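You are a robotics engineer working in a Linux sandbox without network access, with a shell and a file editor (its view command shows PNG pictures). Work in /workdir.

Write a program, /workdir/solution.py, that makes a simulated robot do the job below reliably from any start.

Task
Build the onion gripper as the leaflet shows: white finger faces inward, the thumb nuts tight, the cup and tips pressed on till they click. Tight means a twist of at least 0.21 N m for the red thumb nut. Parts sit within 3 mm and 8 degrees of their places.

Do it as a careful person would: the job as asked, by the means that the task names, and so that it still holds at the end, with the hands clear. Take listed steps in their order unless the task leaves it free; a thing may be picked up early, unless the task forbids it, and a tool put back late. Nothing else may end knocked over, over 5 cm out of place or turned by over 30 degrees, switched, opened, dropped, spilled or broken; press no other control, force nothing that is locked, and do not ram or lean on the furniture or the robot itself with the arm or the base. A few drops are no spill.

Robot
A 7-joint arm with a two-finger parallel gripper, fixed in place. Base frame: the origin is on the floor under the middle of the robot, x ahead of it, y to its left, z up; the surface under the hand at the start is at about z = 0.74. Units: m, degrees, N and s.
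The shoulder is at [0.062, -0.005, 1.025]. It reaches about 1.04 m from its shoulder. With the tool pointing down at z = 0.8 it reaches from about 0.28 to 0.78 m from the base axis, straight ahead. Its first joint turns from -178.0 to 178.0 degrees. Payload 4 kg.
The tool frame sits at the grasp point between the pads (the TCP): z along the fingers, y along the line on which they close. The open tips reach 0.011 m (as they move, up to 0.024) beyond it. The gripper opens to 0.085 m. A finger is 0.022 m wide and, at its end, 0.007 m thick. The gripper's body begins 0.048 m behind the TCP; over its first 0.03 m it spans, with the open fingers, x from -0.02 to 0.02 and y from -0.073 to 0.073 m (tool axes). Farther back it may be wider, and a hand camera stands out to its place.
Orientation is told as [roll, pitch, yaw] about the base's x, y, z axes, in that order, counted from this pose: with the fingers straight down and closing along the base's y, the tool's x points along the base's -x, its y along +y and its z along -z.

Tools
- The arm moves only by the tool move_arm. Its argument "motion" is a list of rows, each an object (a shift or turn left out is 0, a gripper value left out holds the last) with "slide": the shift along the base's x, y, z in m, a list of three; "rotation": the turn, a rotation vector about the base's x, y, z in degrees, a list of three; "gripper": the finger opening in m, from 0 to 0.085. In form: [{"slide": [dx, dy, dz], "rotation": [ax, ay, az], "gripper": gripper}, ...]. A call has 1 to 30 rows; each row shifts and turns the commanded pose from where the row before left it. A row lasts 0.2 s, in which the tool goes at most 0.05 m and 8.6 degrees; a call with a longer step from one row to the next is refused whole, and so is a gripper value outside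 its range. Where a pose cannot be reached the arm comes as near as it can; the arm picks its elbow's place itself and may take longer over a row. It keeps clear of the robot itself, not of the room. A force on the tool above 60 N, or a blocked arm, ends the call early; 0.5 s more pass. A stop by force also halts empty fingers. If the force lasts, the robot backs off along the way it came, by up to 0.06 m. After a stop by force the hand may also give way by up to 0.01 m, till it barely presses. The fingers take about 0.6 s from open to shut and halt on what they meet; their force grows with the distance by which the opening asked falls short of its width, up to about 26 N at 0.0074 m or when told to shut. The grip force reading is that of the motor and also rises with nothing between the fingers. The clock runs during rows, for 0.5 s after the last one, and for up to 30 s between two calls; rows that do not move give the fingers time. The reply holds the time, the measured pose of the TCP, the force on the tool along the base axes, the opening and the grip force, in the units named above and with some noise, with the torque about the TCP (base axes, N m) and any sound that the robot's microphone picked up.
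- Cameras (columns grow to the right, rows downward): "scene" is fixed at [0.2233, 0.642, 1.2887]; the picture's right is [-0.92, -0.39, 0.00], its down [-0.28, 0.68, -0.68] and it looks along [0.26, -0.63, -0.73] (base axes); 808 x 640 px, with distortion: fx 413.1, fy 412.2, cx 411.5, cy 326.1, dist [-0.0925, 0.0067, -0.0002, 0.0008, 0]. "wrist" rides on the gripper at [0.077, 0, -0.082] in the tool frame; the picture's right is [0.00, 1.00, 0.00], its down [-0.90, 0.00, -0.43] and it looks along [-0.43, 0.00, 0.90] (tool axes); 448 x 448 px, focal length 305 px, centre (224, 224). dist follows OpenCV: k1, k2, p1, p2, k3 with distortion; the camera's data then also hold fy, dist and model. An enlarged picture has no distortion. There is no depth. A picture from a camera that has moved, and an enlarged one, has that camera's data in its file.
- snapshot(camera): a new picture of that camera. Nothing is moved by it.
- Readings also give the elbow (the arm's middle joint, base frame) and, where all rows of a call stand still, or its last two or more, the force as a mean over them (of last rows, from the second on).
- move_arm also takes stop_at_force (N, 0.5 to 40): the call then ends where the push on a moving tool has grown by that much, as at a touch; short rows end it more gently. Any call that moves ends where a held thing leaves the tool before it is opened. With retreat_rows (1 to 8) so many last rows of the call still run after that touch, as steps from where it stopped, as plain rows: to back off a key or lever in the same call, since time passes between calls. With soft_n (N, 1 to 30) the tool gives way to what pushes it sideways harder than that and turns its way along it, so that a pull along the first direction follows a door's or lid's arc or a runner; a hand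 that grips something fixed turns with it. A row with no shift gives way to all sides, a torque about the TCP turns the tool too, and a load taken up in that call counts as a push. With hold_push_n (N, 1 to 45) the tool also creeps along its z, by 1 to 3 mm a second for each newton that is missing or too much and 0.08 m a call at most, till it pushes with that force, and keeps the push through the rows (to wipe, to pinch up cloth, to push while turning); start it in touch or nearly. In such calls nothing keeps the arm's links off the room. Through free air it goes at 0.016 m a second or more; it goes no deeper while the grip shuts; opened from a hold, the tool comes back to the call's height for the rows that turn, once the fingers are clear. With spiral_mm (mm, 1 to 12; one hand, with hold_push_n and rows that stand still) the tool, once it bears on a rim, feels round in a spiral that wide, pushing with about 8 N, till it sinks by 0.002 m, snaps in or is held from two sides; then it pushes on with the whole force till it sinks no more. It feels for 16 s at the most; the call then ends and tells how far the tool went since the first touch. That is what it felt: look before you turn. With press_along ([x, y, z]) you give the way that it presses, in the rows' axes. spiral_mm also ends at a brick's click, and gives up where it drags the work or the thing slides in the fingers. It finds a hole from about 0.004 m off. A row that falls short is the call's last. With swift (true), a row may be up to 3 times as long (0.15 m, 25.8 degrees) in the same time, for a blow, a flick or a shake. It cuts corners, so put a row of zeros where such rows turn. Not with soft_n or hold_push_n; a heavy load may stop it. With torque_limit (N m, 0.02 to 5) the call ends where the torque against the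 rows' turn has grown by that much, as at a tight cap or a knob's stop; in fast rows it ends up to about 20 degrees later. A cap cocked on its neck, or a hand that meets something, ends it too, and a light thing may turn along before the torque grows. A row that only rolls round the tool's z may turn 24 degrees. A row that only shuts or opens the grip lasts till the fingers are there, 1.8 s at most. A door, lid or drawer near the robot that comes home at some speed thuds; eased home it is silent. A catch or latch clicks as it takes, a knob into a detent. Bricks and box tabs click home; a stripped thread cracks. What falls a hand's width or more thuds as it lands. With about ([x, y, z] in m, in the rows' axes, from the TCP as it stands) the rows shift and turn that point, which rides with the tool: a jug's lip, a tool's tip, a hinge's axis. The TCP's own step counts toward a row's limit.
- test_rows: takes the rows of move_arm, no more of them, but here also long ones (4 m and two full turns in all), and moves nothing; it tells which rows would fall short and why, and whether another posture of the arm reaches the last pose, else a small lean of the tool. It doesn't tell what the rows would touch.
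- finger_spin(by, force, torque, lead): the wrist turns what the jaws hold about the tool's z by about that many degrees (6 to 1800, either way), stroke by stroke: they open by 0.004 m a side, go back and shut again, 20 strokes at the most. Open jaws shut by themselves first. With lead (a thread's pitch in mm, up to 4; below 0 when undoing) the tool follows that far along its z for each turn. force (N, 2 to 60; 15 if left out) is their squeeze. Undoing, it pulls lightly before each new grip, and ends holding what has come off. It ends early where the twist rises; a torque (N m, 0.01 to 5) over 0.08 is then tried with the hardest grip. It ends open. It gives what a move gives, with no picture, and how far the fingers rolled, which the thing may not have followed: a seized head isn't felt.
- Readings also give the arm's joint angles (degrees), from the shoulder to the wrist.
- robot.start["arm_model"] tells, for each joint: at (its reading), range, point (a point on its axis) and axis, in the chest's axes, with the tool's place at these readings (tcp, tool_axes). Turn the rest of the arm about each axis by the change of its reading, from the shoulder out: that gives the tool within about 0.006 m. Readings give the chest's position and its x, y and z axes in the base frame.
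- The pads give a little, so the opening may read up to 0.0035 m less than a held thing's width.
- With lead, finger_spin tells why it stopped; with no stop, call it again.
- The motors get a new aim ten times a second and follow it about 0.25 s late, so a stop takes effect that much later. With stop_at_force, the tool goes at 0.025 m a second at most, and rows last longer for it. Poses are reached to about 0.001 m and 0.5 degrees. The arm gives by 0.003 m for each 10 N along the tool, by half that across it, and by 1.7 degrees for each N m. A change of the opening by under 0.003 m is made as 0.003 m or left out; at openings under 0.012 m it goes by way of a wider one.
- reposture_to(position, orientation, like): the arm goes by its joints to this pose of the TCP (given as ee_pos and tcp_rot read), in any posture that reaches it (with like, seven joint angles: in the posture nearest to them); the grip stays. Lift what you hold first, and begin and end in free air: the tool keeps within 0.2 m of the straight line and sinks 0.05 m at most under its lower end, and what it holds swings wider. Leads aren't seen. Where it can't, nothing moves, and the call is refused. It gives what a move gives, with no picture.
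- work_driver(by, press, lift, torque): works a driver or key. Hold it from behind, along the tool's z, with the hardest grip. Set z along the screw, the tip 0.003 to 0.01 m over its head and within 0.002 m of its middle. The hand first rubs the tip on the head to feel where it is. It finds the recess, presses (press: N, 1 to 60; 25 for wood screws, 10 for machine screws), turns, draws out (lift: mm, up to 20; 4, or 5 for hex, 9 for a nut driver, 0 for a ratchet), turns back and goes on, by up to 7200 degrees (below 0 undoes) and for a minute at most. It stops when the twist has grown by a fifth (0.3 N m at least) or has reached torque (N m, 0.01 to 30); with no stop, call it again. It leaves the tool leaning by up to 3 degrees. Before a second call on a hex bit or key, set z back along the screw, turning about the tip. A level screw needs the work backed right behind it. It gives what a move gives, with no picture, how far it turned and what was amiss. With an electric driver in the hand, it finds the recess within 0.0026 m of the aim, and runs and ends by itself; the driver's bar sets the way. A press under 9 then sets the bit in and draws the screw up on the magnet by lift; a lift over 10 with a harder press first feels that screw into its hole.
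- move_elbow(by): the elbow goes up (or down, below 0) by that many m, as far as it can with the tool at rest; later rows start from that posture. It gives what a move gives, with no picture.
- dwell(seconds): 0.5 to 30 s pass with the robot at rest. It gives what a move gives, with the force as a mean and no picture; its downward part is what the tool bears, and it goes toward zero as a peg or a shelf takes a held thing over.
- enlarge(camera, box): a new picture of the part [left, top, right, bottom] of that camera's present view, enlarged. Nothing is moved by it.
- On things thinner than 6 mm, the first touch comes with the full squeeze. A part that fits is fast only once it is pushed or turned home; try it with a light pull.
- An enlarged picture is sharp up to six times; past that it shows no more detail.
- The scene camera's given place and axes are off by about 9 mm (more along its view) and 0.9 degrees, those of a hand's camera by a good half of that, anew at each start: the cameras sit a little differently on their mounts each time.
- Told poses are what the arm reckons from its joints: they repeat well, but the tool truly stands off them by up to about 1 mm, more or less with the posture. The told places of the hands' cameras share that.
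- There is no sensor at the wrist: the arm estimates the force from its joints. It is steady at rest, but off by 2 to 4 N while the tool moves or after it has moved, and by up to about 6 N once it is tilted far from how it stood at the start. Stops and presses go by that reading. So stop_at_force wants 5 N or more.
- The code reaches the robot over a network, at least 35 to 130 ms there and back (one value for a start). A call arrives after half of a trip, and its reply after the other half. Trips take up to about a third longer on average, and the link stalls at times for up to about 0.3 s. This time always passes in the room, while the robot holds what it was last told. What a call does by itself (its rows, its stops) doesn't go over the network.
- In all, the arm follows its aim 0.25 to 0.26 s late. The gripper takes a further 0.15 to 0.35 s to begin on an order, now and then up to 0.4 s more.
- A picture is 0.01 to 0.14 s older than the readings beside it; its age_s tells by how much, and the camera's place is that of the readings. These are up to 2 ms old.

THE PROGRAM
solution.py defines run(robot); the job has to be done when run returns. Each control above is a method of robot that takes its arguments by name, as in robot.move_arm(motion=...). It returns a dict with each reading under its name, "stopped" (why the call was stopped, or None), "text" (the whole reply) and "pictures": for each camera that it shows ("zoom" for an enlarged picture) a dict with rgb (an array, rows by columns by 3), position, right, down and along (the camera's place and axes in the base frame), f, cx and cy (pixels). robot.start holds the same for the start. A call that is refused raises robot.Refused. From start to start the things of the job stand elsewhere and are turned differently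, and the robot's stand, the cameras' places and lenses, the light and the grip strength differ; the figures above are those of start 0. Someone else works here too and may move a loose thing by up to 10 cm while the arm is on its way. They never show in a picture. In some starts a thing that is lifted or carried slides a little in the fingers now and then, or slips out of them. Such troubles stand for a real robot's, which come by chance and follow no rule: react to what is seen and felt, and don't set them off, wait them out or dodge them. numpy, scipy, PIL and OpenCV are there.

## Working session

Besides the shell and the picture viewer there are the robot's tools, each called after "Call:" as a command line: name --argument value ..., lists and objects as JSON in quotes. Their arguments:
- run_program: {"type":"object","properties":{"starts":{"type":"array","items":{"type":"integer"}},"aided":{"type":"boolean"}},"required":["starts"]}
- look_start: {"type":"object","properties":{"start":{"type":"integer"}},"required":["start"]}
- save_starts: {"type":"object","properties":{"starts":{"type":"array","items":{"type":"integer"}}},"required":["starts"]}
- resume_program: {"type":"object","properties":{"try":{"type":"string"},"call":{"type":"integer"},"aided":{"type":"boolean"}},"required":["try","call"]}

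Start 0 reads:
clock: 0.0
ee_pos: [0.5422, -0.0413, 1.0145]
tcp_rot: [0.0, -0.1, 0.0]
contact_force: [0.0, 0.0, 0.0]
moment: [0.0, 0.0, 0.0]
grip_width: 0.0851
finger_force: 0.1
joint angles: [21.4, 28.8, 43.1, 80.8, -19.7, 77.9, -157.8]
elbow: [0.2548, 0.0691, 1.3911]
chest position: [0.0001, 0.0, 1.0246]
chest axes: [[1.0, 0.0004, 0.0], [-0.0004, 1.0, 0.0], [0.0, 0.0, 1.0]]
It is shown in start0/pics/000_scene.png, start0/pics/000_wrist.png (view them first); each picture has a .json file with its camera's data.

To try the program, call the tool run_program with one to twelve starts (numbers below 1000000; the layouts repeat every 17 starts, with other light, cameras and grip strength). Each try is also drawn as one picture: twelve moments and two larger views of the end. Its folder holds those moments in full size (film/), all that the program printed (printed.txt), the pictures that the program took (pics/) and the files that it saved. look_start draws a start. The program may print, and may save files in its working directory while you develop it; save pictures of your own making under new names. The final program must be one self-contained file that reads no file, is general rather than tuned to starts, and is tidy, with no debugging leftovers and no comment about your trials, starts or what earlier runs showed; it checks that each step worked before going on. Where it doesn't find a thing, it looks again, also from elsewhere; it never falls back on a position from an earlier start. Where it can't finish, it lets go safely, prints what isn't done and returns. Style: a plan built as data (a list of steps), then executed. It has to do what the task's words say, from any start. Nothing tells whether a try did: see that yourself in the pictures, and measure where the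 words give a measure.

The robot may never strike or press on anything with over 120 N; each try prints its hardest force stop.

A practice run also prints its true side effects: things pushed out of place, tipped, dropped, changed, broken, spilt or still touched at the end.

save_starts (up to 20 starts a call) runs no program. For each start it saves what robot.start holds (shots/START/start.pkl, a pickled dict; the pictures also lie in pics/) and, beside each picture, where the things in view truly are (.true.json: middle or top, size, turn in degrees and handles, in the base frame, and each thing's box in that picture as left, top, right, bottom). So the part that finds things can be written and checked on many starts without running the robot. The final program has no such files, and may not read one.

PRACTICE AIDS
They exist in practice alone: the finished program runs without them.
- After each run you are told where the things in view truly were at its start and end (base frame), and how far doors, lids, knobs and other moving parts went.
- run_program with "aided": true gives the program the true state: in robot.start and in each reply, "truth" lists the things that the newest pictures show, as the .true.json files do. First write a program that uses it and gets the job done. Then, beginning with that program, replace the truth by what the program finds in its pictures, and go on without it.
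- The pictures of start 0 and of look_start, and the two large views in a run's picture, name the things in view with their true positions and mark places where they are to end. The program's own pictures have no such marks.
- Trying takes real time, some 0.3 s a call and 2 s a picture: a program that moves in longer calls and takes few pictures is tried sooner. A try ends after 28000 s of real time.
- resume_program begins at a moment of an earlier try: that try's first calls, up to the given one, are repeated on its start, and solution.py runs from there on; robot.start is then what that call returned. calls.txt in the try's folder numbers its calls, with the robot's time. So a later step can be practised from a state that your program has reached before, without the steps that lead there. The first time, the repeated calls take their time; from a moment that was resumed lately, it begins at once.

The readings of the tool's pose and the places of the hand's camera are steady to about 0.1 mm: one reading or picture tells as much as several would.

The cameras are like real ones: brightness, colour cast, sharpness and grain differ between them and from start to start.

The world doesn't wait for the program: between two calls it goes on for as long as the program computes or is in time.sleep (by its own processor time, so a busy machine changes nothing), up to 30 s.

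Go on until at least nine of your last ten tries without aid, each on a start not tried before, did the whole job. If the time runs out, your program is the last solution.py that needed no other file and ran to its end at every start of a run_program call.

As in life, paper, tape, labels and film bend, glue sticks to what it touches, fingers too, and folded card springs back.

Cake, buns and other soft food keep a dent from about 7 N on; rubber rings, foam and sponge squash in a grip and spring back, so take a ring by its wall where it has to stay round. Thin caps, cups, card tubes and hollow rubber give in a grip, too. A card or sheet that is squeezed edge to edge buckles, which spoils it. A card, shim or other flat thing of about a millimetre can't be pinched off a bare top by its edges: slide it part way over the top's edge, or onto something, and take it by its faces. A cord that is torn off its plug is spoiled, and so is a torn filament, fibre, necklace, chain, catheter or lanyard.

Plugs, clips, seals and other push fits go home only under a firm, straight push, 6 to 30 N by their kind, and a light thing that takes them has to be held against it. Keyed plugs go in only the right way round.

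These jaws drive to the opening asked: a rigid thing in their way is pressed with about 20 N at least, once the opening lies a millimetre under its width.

```bash
cd /workdir; ls -laR . | head -50; cat start0/pics/*.json; nproc; python3 -c "import cv2, scipy, numpy, sys; print(cv2.__version__, scipy.__version__, numpy.__version__, sys.version)"
```

```text
.:
total 16
drwxr-xr-x  4 agent agent 4096 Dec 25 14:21 .
drwxr-xr-x 22 root  root  4096 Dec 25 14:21 ..
drwxr-xr-x  2 agent agent 4096 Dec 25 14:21 pics
drwxr-xr-x  3 agent agent 4096 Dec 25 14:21 start0

./pics:
total 8
drwxr-xr-x 2 agent agent 4096 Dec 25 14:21 .
drwxr-xr-x 4 agent agent 4096 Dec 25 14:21 ..

./start0:
total 12
drwxr-xr-x 3 agent agent 4096 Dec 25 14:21 .
drwxr-xr-x 4 agent agent 4096 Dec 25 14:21 ..
drwxr-xr-x 2 agent agent 4096 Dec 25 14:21 pics

./start0/pics:
total 1000
drwxr-xr-x 2 agent agent   4096 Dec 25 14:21 .
drwxr-xr-x 3 agent agent   4096 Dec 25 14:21 ..
-rw-r--r-- 1 agent agent    276 Jan  1  1970 000_scene.json
-rw-r--r-- 1 agent agent 675306 Jan  1  1970 000_scene.png
-rw-r--r-- 1 agent agent    196 Jan  1  1970 000_wrist.json
-rw-r--r-- 1 agent agent 327973 Jan  1  1970 000_wrist.png
{"position": [0.2233, 0.642, 1.2887], "right": [-0.9225, -0.386, 0.0], "down": [-0.2833, 0.6772, -0.6791], "along": [0.2621, -0.6265, -0.7341], "f": 413.1, "cx": 411.5, "cy": 326.1, "fy": 412.2, "dist": [-0.0925, 0.0067, -0.0002, 0.0008, 0], "model": "radial", "age_s": 0.107}{"position": [0.4652, -0.0412, 1.0968], "right": [0.0006, 1.0, 0.0005], "down": [0.9013, -0.0007, 0.4333], "along": [0.4333, 0.0001, -0.9013], "f": 304.8, "cx": 224.0, "cy": 224.0, "age_s": 0.017}2
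4.12.0 1.16.1 2.3.5 3.13.15 (main, Aug  5 2026, 12:25:43) [GCC 15.3.0]
```

View /workdir/start0/pics/000_scene.png

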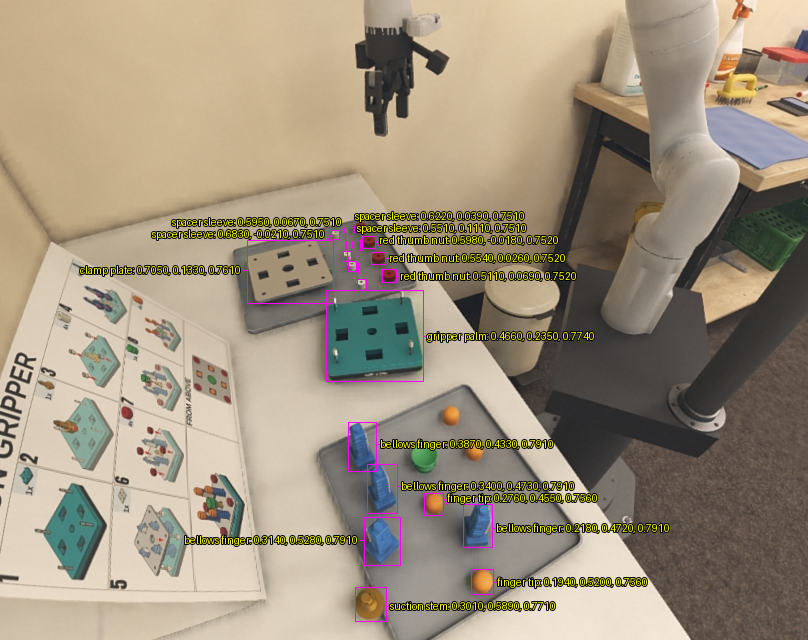

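View /workdir/start0/pics/000_wrist.png

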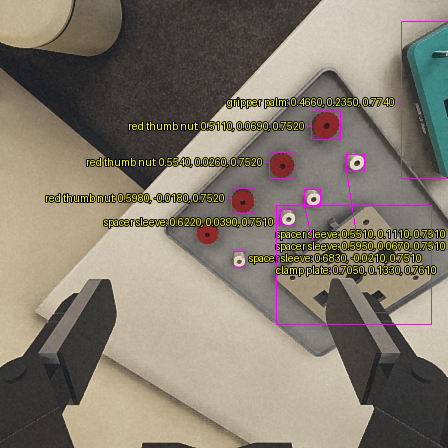

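Call:
save_starts --starts '[0,1,2,3,4,5,6,7,8,9,10,11,12,13,14,15,16]'

```text
shots/0: start.pkl, pics/000_scene.true.json, pics/000_wrist.true.json
shots/1: start.pkl, pics/000_scene.true.json, pics/000_wrist.true.json
shots/2: start.pkl, pics/000_scene.true.json, pics/000_wrist.true.json
shots/3: start.pkl, pics/000_scene.true.json, pics/000_wrist.true.json
shots/4: start.pkl, pics/000_scene.true.json, pics/000_wrist.true.json
shots/5: start.pkl, pics/000_scene.true.json, pics/000_wrist.true.json
shots/6: start.pkl, pics/000_scene.true.json, pics/000_wrist.true.json
shots/7: start.pkl, pics/000_scene.true.json, pics/000_wrist.true.json
shots/8: start.pkl, pics/000_scene.true.json, pics/000_wrist.true.json
shots/9: start.pkl, pics/000_scene.true.json, pics/000_wrist.true.json
shots/10: start.pkl, pics/000_scene.true.json, pics/000_wrist.true.json
shots/11: start.pkl, pics/000_scene.true.json, pics/000_wrist.true.json
shots/12: start.pkl, pics/000_scene.true.json, pics/000_wrist.true.json
shots/13: start.pkl, pics/000_scene.true.json, pics/000_wrist.true.json
shots/14: start.pkl, pics/000_scene.true.json, pics/000_wrist.true.json
shots/15: start.pkl, pics/000_scene.true.json, pics/000_wrist.true.json
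shots/16: start.pkl, pics/000_scene.true.json, pics/000_wrist.true.json
```

```bash
cd /workdir; ls -R shots/0; cat shots/0/pics/000_scene.true.json; echo; cat shots/0/pics/000_wrist.true.json; python3 -c "
import pickle
d=pickle.load(open('shots/0/start.pkl','rb'))
for k,v in d.items():
    if k=='pictures':
        for c,p in v.items(): print(c,{a:(b if a!='rgb' else b.shape) for a,b in p.items()})
    else: print(k,v)
"
```

```text
shots/0:
pics
start.pkl

shots/0/pics:
000_scene.json
000_scene.png
000_scene.true.json
000_wrist.json
000_wrist.png
000_wrist.true.json
{"time_s": 0.0, "things": [{"name": "gripper palm", "centre": [0.466, 0.235, 0.774], "size": [0.15, 0.15, 0.068], "yaw": -60.0, "tilt": 0, "foot_top_z": [0.74, 0.808], "box": [326, 290, 423, 381]}, {"name": "bellows finger", "centre": [0.314, 0.528, 0.791], "size": [0.032, 0.026, 0.094], "yaw": 67.0, "tilt": 0, "foot_top_z": [0.744, 0.838], "box": [364, 517, 400, 565]}, {"name": "bellows finger", "centre": [0.218, 0.472, 0.791], "size": [0.032, 0.026, 0.094], "yaw": -65.0, "tilt": 0, "foot_top_z": [0.744, 0.838], "box": [463, 504, 492, 547]}, {"name": "bellows finger", "centre": [0.34, 0.473, 0.791], "size": [0.032, 0.026, 0.094], "yaw": -40.0, "tilt": 0, "foot_top_z": [0.744, 0.838], "box": [367, 464, 397, 513]}, {"name": "bellows finger", "centre": [0.387, 0.433, 0.791], "size": [0.032, 0.026, 0.094], "yaw": -40.0, "tilt": 0, "foot_top_z": [0.744, 0.838], "box": [348, 422, 376, 471]}, {"name": "spacer sleeve", "centre": [0.551, 0.111, 0.751], "size": [0.016, 0.016, 0.014], "yaw": -45.0, "tilt": 0, "foot_top_z": [0.744, 0.758], "box": [357, 279, 366, 290]}, {"name": "spacer sleeve", "centre": [0.595, 0.067, 0.751], "size": [0.016, 0.016, 0.014], "yaw": -45.0, "tilt": 0, "foot_top_z": [0.744, 0.758], "box":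 [348, 261, 356, 271]}, {"name": "spacer sleeve", "centre": [0.622, 0.039, 0.751], "size": [0.016, 0.016, 0.014], "yaw": -150.0, "tilt": 0, "foot_top_z": [0.744, 0.758], "box": [343, 251, 351, 261]}, {"name": "spacer sleeve", "centre": [0.683, -0.021, 0.751], "size": [0.016, 0.016, 0.014], "yaw": -45.0, "tilt": 0, "foot_top_z": [0.744, 0.758], "box": [331, 230, 339, 239]}, {"name": "suction stem", "centre": [0.301, 0.589, 0.771], "size": [0.032, 0.032, 0.062], "yaw": -46.0, "tilt": 0, "foot_top_z": [0.74, 0.802], "box": [355, 587, 386, 621]}, {"name": "clamp plate", "centre": [0.705, 0.133, 0.761], "size": [0.15, 0.15, 0.006], "yaw": -45.0, "tilt": 0, "foot_top_z": [0.758, 0.764], "box": [247, 240, 333, 303]}, {"name": "red thumb nut", "centre": [0.511, 0.069, 0.752], "size": [0.028, 0.028, 0.016], "yaw": -45.0, "tilt": 0, "foot_top_z": [0.744, 0.76], "box": [382, 269, 396, 282]}, {"name": "finger tip", "centre": [0.276, 0.455, 0.756], "size": [0.023, 0.023, 0.024], "yaw": 131.0, "tilt": 0, "foot_top_z": [0.744, 0.767], "box": [424, 493, 443, 515]}, {"name": "red thumb nut", "centre": [0.554, 0.026, 0.752], "size": [0.028, 0.028, 0.016], "yaw": -45.0, "tilt": 0, "foot_top_z": [0.744, 0.76], "box": [371, 252, 385, 264]}, {"name": "finger tip", "centre": [0.194, 0.52, 0.756], "size": [0.023, 0.023, 0.024], "yaw": -85.0, "tilt": 0, "foot_top_z": [0.744, 0.767], "box": [471, 569, 493, 594]}, {"name": "red thumb nut", "centre": [0.598, -0.018, 0.752], "size": [0.028, 0.028, 0.016], "yaw": -45.0, "tilt": 0, "foot_top_z": [0.744, 0.76], "box": [362, 236, 375, 248]}]}
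{"time_s": 0.0, "things": [{"name": "gripper palm", "centre": [0.466, 0.235, 0.774], "size": [0.15, 0.15, 0.068], "yaw": -60.0, "tilt": 0, "foot_top_z": [0.74, 0.808], "box": [401, 21, 448, 178]}, {"name": "bellows finger", "centre": [0.314, 0.528, 0.791], "size": [0.032, 0.026, 0.094], "yaw": 67.0, "tilt": 0, "foot_top_z": [0.744, 0.838]}, {"name": "bellows finger", "centre": [0.218, 0.472, 0.791], "size": [0.032, 0.026, 0.094], "yaw": -65.0, "tilt": 0, "foot_top_z": [0.744, 0.838]}, {"name": "bellows finger", "centre": [0.34, 0.473, 0.791], "size": [0.032, 0.026, 0.094], "yaw": -40.0, "tilt": 0, "foot_top_z": [0.744, 0.838]}, {"name": "bellows finger", "centre": [0.387, 0.433, 0.791], "size": [0.032, 0.026, 0.094], "yaw": -40.0, "tilt": 0, "foot_top_z": [0.744, 0.838]}, {"name": "spacer sleeve", "centre": [0.551, 0.111, 0.751], "size": [0.016, 0.016, 0.014], "yaw": -45.0, "tilt": 0, "foot_top_z": [0.744, 0.758], "box": [346, 154, 364, 170]}, {"name": "spacer sleeve", "centre": [0.595, 0.067, 0.751], "size": [0.016, 0.016, 0.014], "yaw": -45.0, "tilt": 0, "foot_top_z": [0.744, 0.758], "box": [304, 189, 320, 206]}, {"name": "spacer sleeve", "centre": [0.622, 0.039, 0.751], "size": [0.016, 0.016, 0.014], "yaw": -150.0, "tilt": 0, "foot_top_z": [0.744, 0.758], "box": [280, 209, 295, 225]}, {"name": "spacer sleeve", "centre": [0.683, -0.021, 0.751], "size": [0.016, 0.016, 0.014], "yaw": -45.0, "tilt": 0, "foot_top_z": [0.744, 0.758], "box": [233, 251, 245, 267]}, {"name": "suction stem", "centre": [0.301, 0.589, 0.771], "size": [0.032, 0.032, 0.062], "yaw": -46.0, "tilt": 0, "foot_top_z": [0.74, 0.802]}, {"name": "clamp plate", "centre": [0.705, 0.133, 0.761], "size": [0.15, 0.15, 0.006], "yaw": -45.0, "tilt": 0, "foot_top_z": [0.758, 0.764], "box": [276, 205, 431, 324]}, {"name":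 "red thumb nut", "centre": [0.511, 0.069, 0.752], "size": [0.028, 0.028, 0.016], "yaw": -45.0, "tilt": 0, "foot_top_z": [0.744, 0.76], "box": [311, 111, 340, 139]}, {"name": "finger tip", "centre": [0.276, 0.455, 0.756], "size": [0.023, 0.023, 0.024], "yaw": 131.0, "tilt": 0, "foot_top_z": [0.744, 0.767]}, {"name": "red thumb nut", "centre": [0.554, 0.026, 0.752], "size": [0.028, 0.028, 0.016], "yaw": -45.0, "tilt": 0, "foot_top_z": [0.744, 0.76], "box": [269, 152, 295, 178]}, {"name": "finger tip", "centre": [0.194, 0.52, 0.756], "size": [0.023, 0.023, 0.024], "yaw": -85.0, "tilt": 0, "foot_top_z": [0.744, 0.767]}, {"name": "red thumb nut", "centre": [0.598, -0.018, 0.752], "size": [0.028, 0.028, 0.016], "yaw": -45.0, "tilt": 0, "foot_top_z": [0.744, 0.76], "box": [231, 188, 255, 213]}]}stopped None
text clock: 0.0
ee_pos: [0.5422, -0.0413, 1.0145]
tcp_rot: [0.0, -0.1, 0.0]
contact_force: [0.0, 0.0, 0.0]
moment: [0.0, 0.0, 0.0]
grip_width: 0.0851
finger_force: 0.1
joint angles: [21.4, 28.8, 43.1, 80.8, -19.7, 77.9, -157.8]
elbow: [0.2548, 0.0691, 1.3911]
chest position: [0.0001, 0.0, 1.0246]
chest axes: [[1.0, 0.0004, 0.0], [-0.0004, 1.0, 0.0], [0.0, 0.0, 1.0]]
clock 0.0
ee_pos [0.5422, -0.0413, 1.0145]
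tcp_rot [0.0, -0.1, 0.0]
contact_force [0.0, 0.0, 0.0]
moment [0.0, 0.0, 0.0]
grip_width 0.0851
finger_force 0.1
joint angles [21.4, 28.8, 43.1, 80.8, -19.7, 77.9, -157.8]
elbow [0.2548, 0.0691, 1.3911]
chest position [0.0001, 0.0, 1.0246]
chest axes [[1.0, 0.0004, 0.0], [-0.0004, 1.0, 0.0], [0.0, 0.0, 1.0]]
scene {'position': array([0.2233, 0.642 , 1.2887]), 'right': array([-0.9225, -0.386 ,  0.    ]), 'down': array([-0.2833,  0.6772, -0.6791]), 'along': array([ 0.2621, -0.6265, -0.7341]), 'f': 413.1, 'cx': 411.5, 'cy': 326.1, 'fy': 412.2, 'dist': array([-0.0925,  0.0067, -0.0002,  0.0008,  0.    ]), 'model': 'radial', 'age_s': 0.107, 'rgb': (640, 808, 3)}
wrist {'position': array([ 0.4652, -0.0412,  1.0968]), 'right': array([6.e-04, 1.e+00, 5.e-04]), 'down': array([ 9.013e-01, -7.000e-04,  4.333e-01]), 'along': array([ 4.333e-01,  1.000e-04, -9.013e-01]), 'f': 304.8, 'cx': 224.0, 'cy': 224.0, 'age_s': 0.017, 'rgb': (448, 448, 3)}
arm_model {'at': [21.38, 28.8, 43.09, 80.82, -19.66, 77.94, -157.81], 'range': [[-175.0, 175.0], [-126.0, 126.0], [-175.0, 175.0], [2.0, 145.0], [-175.0, 175.0], [-117.0, 117.0], [-175.0, 175.0]], 'point': [[0.06, 0.0, -0.1284], [0.062, -0.005, 0.0], [0.1587, 0.026, 0.1844], [0.2549, 0.0687, 0.3666], [0.4455, -0.0026, 0.3213], [0.5415, -0.0416, 0.2993], [0.5418, -0.0416, 0.1319]], 'axis': [[0.0, 0.0, 1.0], [-0.3645, 0.9312, 0.0], [-0.4486, -0.1756, -0.8763], [0.2912, 0.8983, -0.3291], [-0.9057, 0.3696, 0.2074], [0.3778, 0.9259, 0.0], [-0.0014, 0.0006, 1.0]], 'slides': [False, False, False, False, False, False, False], 'tcp': [0.542, -0.0417, -0.0102], 'tool_axes': [[-1.0, 0.0002, -0.0014], [0.0002, 1.0, -0.0006], [0.0014, -0.0006, -1.0]]}
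```

```bash
cd /workdir; python3 -c "
from PIL import Image
for j,rng in enumerate([range(0,6),range(6,12),range(12,17)]):
    W=Image.new('RGB',(808*3,640*2))
    for i,s in enumerate(rng):
        W.paste(Image.open(f'shots/{s}/pics/000_scene.png'),((i%3)*808,(i//3)*640))
    W.save(f'pics/mont{j}.png')
"
python3 -c "
import json
for s in range(17):
    t=json.load(open(f'shots/{s}/pics/000_scene.true.json'))
    print(s, len(t['things']))
    import pickle
    d=pickle.load(open(f'shots/{s}/start.pkl','rb'))
    print('  ee',d['ee_pos'],d['tcp_rot'],d['joint angles'],d['chest position'],'cam',d['pictures']['scene']['position'],d['pictures']['scene']['along'],d['pictures']['scene']['f'],d['pictures']['scene']['rgb'].shape, d['pictures']['wrist']['f'])
    for th in t['things']:
        if th['name'] in('gripper palm','clamp plate','suction stem'): print('    ',th['name'],th['centre'],th['size'],th['yaw'],th['foot_top_z'])
"
```

```text
0 16
  ee [0.5422, -0.0413, 1.0145] [0.0, -0.1, 0.0] [21.4, 28.8, 43.1, 80.8, -19.7, 77.9, -157.8] [0.0001, 0.0, 1.0246] cam [0.2233 0.642  1.2887] [ 0.2621 -0.6265 -0.7341] 413.1 (640, 808, 3) 304.8
     gripper palm [0.466, 0.235, 0.774] [0.15, 0.15, 0.068] -60.0 [0.74, 0.808]
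     suction stem [0.301, 0.589, 0.771] [0.032, 0.032, 0.062] -46.0 [0.74, 0.802]
     clamp plate [0.705, 0.133, 0.761] [0.15, 0.15, 0.006] -45.0 [0.758, 0.764]
1 16
  ee [0.4047, 0.1435, 1.0426] [0.1, -0.1, 0.0] [-20.4, 16.8, -55.6, 95.2, 14.3, 75.4, 142.3] [0.0, 0.0, 1.0247] cam [ 0.2213 -0.639   1.2918] [ 0.1021  0.8667 -0.4882] 456.8 (640, 808, 3) 304.8
     gripper palm [0.458, 0.256, 0.774] [0.15, 0.15, 0.068] -164.0 [0.74, 0.808]
     suction stem [0.237, 0.524, 0.775] [0.032, 0.032, 0.062] -102.0 [0.744, 0.806]
     clamp plate [0.74, 0.168, 0.761] [0.15, 0.15, 0.006] -45.0 [0.758, 0.764]
2 16
  ee [0.2637, 0.377, 1.0303] [0.1, -0.1, 0.0] [59.4, 17.5, -2.7, 88.5, 0.9, 73.9, 117.7] [-0.0, -0.0, 1.0248] cam [ 0.0558 -0.4895  1.2869] [ 0.4552  0.8272 -0.3295] 433.6 (640, 808, 3) 304.8
     gripper palm [0.571, 0.299, 0.774] [0.15, 0.15, 0.068] 29.0 [0.74, 0.808]
     suction stem [0.292, 0.537, 0.775] [0.032, 0.032, 0.062] 142.0 [0.744, 0.806]
     clamp plate [0.811, 0.168, 0.761] [0.15, 0.15, 0.006] -45.0 [0.758, 0.764]
3 16
  ee [0.4546, 0.0688, 1.0294] [0.0, 0.0, 0.1] [-33.9, 25.6, -64.2, 92.2, 23.6, 77.1, 146.6] [0.0001, -0.0001, 1.0249] cam [0.3979 0.4954 1.4464] [-0.1649 -0.3623 -0.9174] 412.4 (640, 808, 3) 304.8
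     gripper palm [0.568, 0.239, 0.774] [0.15, 0.15, 0.068] 148.0 [0.74, 0.808]
     suction stem [0.447, 0.613, 0.771] [0.032, 0.032, 0.062] -22.0 [0.74, 0.802]
     clamp plate [0.846, 0.133, 0.761] [0.15, 0.15, 0.006] -45.0 [0.758, 0.764]
4 16
  ee [0.2622, 0.3867, 1.0688] [0.0, 0.0, 0.0] [62.3, 17.3, 0.2, 81.4, -0.1, 81.2, 117.8] [0.0001, -0.0001, 1.0248] cam [0.3986 0.4958 1.2791] [-0.109  -0.3309 -0.9374] 394.9 (640, 808, 3) 304.8
     gripper palm [0.411, 0.217, 0.774] [0.15, 0.15, 0.068] -76.0 [0.74, 0.808]
     suction stem [0.244, 0.504, 0.775] [0.032, 0.032, 0.062] -121.0 [0.744, 0.806]
     clamp plate [0.705, 0.133, 0.761] [0.15, 0.15, 0.006] -45.0 [0.758, 0.764]
5 16
  ee [0.5437, 0.0063, 1.0107] [0.1, 0.0, 0.0] [-29.1, 34.5, -52.3, 78.9, 27.1, 79.5, 157.0] [0.0001, 0.0002, 1.0247] cam [ 0.3997 -0.4878  1.2938] [-0.026   0.9542 -0.2979] 417.4 (640, 808, 3) 304.8
     gripper palm [0.596, 0.298, 0.774] [0.15, 0.15, 0.068] -40.0 [0.74, 0.808]
     suction stem [0.386, 0.531, 0.775] [0.032, 0.032, 0.062] -19.0 [0.744, 0.806]
     clamp plate [0.811, 0.168, 0.761] [0.15, 0.15, 0.006] -45.0 [0.758, 0.764]
6 16
  ee [0.3189, 0.3315, 1.0481] [0.0, 0.0, 0.1] [50.2, 15.8, -2.1, 87.4, 0.6, 76.7, 127.7] [0.0, -0.0, 1.0247] cam [ 0.2245 -0.4911  1.4501] [ 0.348   0.698  -0.6259] 468.9 (640, 808, 3) 304.8
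     gripper palm [0.458, 0.213, 0.774] [0.15, 0.15, 0.068] -56.0 [0.74, 0.808]
     suction stem [0.305, 0.481, 0.775] [0.032, 0.032, 0.062] -47.0 [0.744, 0.806]
     clamp plate [0.776, 0.135, 0.761] [0.15, 0.15, 0.006] -43.0 [0.758, 0.764]
7 16
  ee [0.3197, 0.3307, 1.0728] [0.0, 0.0, 0.0] [50.1, 15.2, -2.1, 83.8, 0.5, 81.0, 127.8] [-0.0, 0.0001, 1.0248] cam [0.3973 0.495  1.4396] [-0.2175 -0.3843 -0.8972] 426.7 (640, 808, 3) 304.8
     gripper palm [0.515, 0.166, 0.774] [0.15, 0.15, 0.068] 78.0 [0.74, 0.808]
     suction stem [0.347, 0.406, 0.775] [0.032, 0.032, 0.062] 152.0 [0.744, 0.806]
     clamp plate [0.811, 0.097, 0.761] [0.15, 0.15, 0.006] -45.0 [0.758, 0.764]
8 16
  ee [0.2571, 0.3809, 1.0014] [0.0, 0.1, 0.0] [62.1, 18.8, -0.4, 92.1, 0.1, 69.2, 117.5] [-0.0, 0.0001, 1.0248] cam [ 0.4041 -0.4918  1.4422] [ 0.3212  0.6391 -0.6988] 419.8 (640, 808, 3) 304.8
     gripper palm [0.403, 0.216, 0.774] [0.15, 0.15, 0.068] 128.0 [0.74, 0.808]
     suction stem [0.32, 0.591, 0.771] [0.032, 0.032, 0.062] -54.0 [0.74, 0.802]
     clamp plate [0.705, 0.132, 0.761] [0.15, 0.15, 0.006] -45.0 [0.758, 0.764]
9 16
  ee [0.3778, 0.1861, 1.0177] [0.0, 0.0, 0.0] [-0.3, 13.5, -37.6, 99.6, 8.8, 69.8, 140.4] [-0.0, -0.0001, 1.0249] cam [0.3992 0.4962 1.4384] [-0.0615 -0.2958 -0.9533] 476.8 (640, 808, 3) 304.8
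     gripper palm [0.537, 0.247, 0.774] [0.15, 0.15, 0.068] -27.0 [0.74, 0.808]
     suction stem [0.339, 0.462, 0.775] [0.032, 0.032, 0.062] 65.0 [0.744, 0.806]
     clamp plate [0.776, 0.132, 0.761] [0.15, 0.15, 0.006] -45.0 [0.758, 0.764]
10 16
  ee [0.5196, -0.1606, 0.997] [0.0, -0.1, 0.1] [5.4, 29.5, 40.4, 82.3, -19.3, 75.1, -143.8] [-0.0002, 0.0001, 1.0249] cam [ 0.2253 -0.4915  1.2832] [ 0.4177  0.6628 -0.6214] 410.1 (640, 808, 3) 304.8
     gripper palm [0.548, 0.135, 0.774] [0.15, 0.15, 0.068] 37.0 [0.74, 0.808]
     suction stem [0.315, 0.373, 0.775] [0.032, 0.032, 0.062] -4.0 [0.744, 0.806]
     clamp plate [0.811, 0.026, 0.761] [0.15, 0.15, 0.006] -45.0 [0.758, 0.764]
11 16
  ee [0.29, 0.3646, 1.061] [0.0, 0.0, 0.0] [57.4, 16.8, -0.2, 83.7, 0.1, 79.5, 122.4] [0.0, -0.0001, 1.0249] cam [ 0.4025 -0.6411  1.4422] [ 0.1972  0.6919 -0.6946] 456.7 (640, 808, 3) 304.8
     gripper palm [0.59, 0.249, 0.774] [0.15, 0.15, 0.068] -21.0 [0.74, 0.808]
     suction stem [0.384, 0.476, 0.775] [0.032, 0.032, 0.062] -45.0 [0.744, 0.806]
     clamp plate [0.846, 0.133, 0.761] [0.15, 0.15, 0.006] -45.0 [0.758, 0.764]
12 16
  ee [0.0857, 0.4517, 1.0334] [0.0, 0.0, 0.1] [84.4, 20.6, -3.2, 83.4, 1.2, 76.0, 92.5] [0.0, -0.0002, 1.0247] cam [0.2241 0.502  1.4461] [ 0.3198  0.1543 -0.9348] 369.2 (640, 808, 3) 304.8
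     gripper palm [0.461, 0.28, 0.774] [0.15, 0.15, 0.068] 146.0 [0.74, 0.808]
     suction stem [0.31, 0.52, 0.775] [0.032, 0.032, 0.062] 170.0 [0.744, 0.806]
     clamp plate [0.764, 0.194, 0.761] [0.15, 0.15, 0.006] -44.0 [0.758, 0.764]
13 16
  ee [0.3617, 0.2533, 0.9972] [0.0, 0.0, 0.1] [28.9, 15.3, -14.0, 98.6, 4.0, 66.6, 136.1] [-0.0001, -0.0001, 1.0246] cam [ 0.2223 -0.4896  1.2841] [ 0.1798  0.8149 -0.5511] 459.4 (640, 808, 3) 304.8
     gripper palm [0.473, 0.261, 0.774] [0.15, 0.15, 0.068] -165.0 [0.74, 0.808]
     suction stem [0.239, 0.496, 0.775] [0.032, 0.032, 0.062] -47.0 [0.744, 0.806]
     clamp plate [0.705, 0.133, 0.761] [0.15, 0.15, 0.006] -45.0 [0.758, 0.764]
14 16
  ee [0.525, -0.1397, 1.0205] [0.0, 0.1, 0.0] [7.9, 28.4, 40.4, 79.5, -18.3, 78.8, -147.3] [0.0001, -0.0, 1.0249] cam [0.0565 0.6339 1.4386] [ 0.3041 -0.7662 -0.566 ] 408.3 (640, 808, 3) 304.8
     gripper palm [0.458, -0.229, 0.774] [0.15, 0.15, 0.068] -98.0 [0.74, 0.808]
     suction stem [0.47, 0.127, 0.775] [0.032, 0.032, 0.062] -143.0 [0.744, 0.806]
     clamp plate [0.542, -0.505, 0.761] [0.15, 0.15, 0.006] -90.0 [0.758, 0.764]
15 16
  ee [0.3185, 0.2969, 1.0885] [0.0, 0.1, -0.1] [49.3, 11.2, 0.8, 86.0, -0.2, 82.8, 131.4] [-0.0001, 0.0, 1.0249] cam [0.4002 0.6455 1.4391] [ 0.0145 -0.3512 -0.9362] 417.4 (640, 808, 3) 304.8
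     gripper palm [0.605, 0.17, 0.774] [0.15, 0.15, 0.068] -147.0 [0.74, 0.808]
     suction stem [0.443, 0.432, 0.775] [0.032, 0.032, 0.062] -125.0 [0.744, 0.806]
     clamp plate [0.882, 0.097, 0.761] [0.15, 0.15, 0.006] -45.0 [0.758, 0.764]
16 16
  ee [0.4544, 0.0701, 1.0426] [0.1, 0.1, 0.0] [-33.8, 24.9, -64.2, 90.3, 22.5, 79.2, 147.4] [-0.0001, 0.0001, 1.0246] cam [0.0558 0.4956 1.4475] [ 0.4531 -0.3388 -0.8246] 487.6 (640, 808, 3) 304.8
     gripper palm [0.583, 0.4, 0.774] [0.15, 0.15, 0.068] -34.0 [0.74, 0.808]
     suction stem [0.278, 0.598, 0.775] [0.032, 0.032, 0.062] 61.0 [0.744, 0.806]
     clamp plate [0.811, 0.239, 0.761] [0.15, 0.15, 0.006] -45.0 [0.758, 0.764]
```

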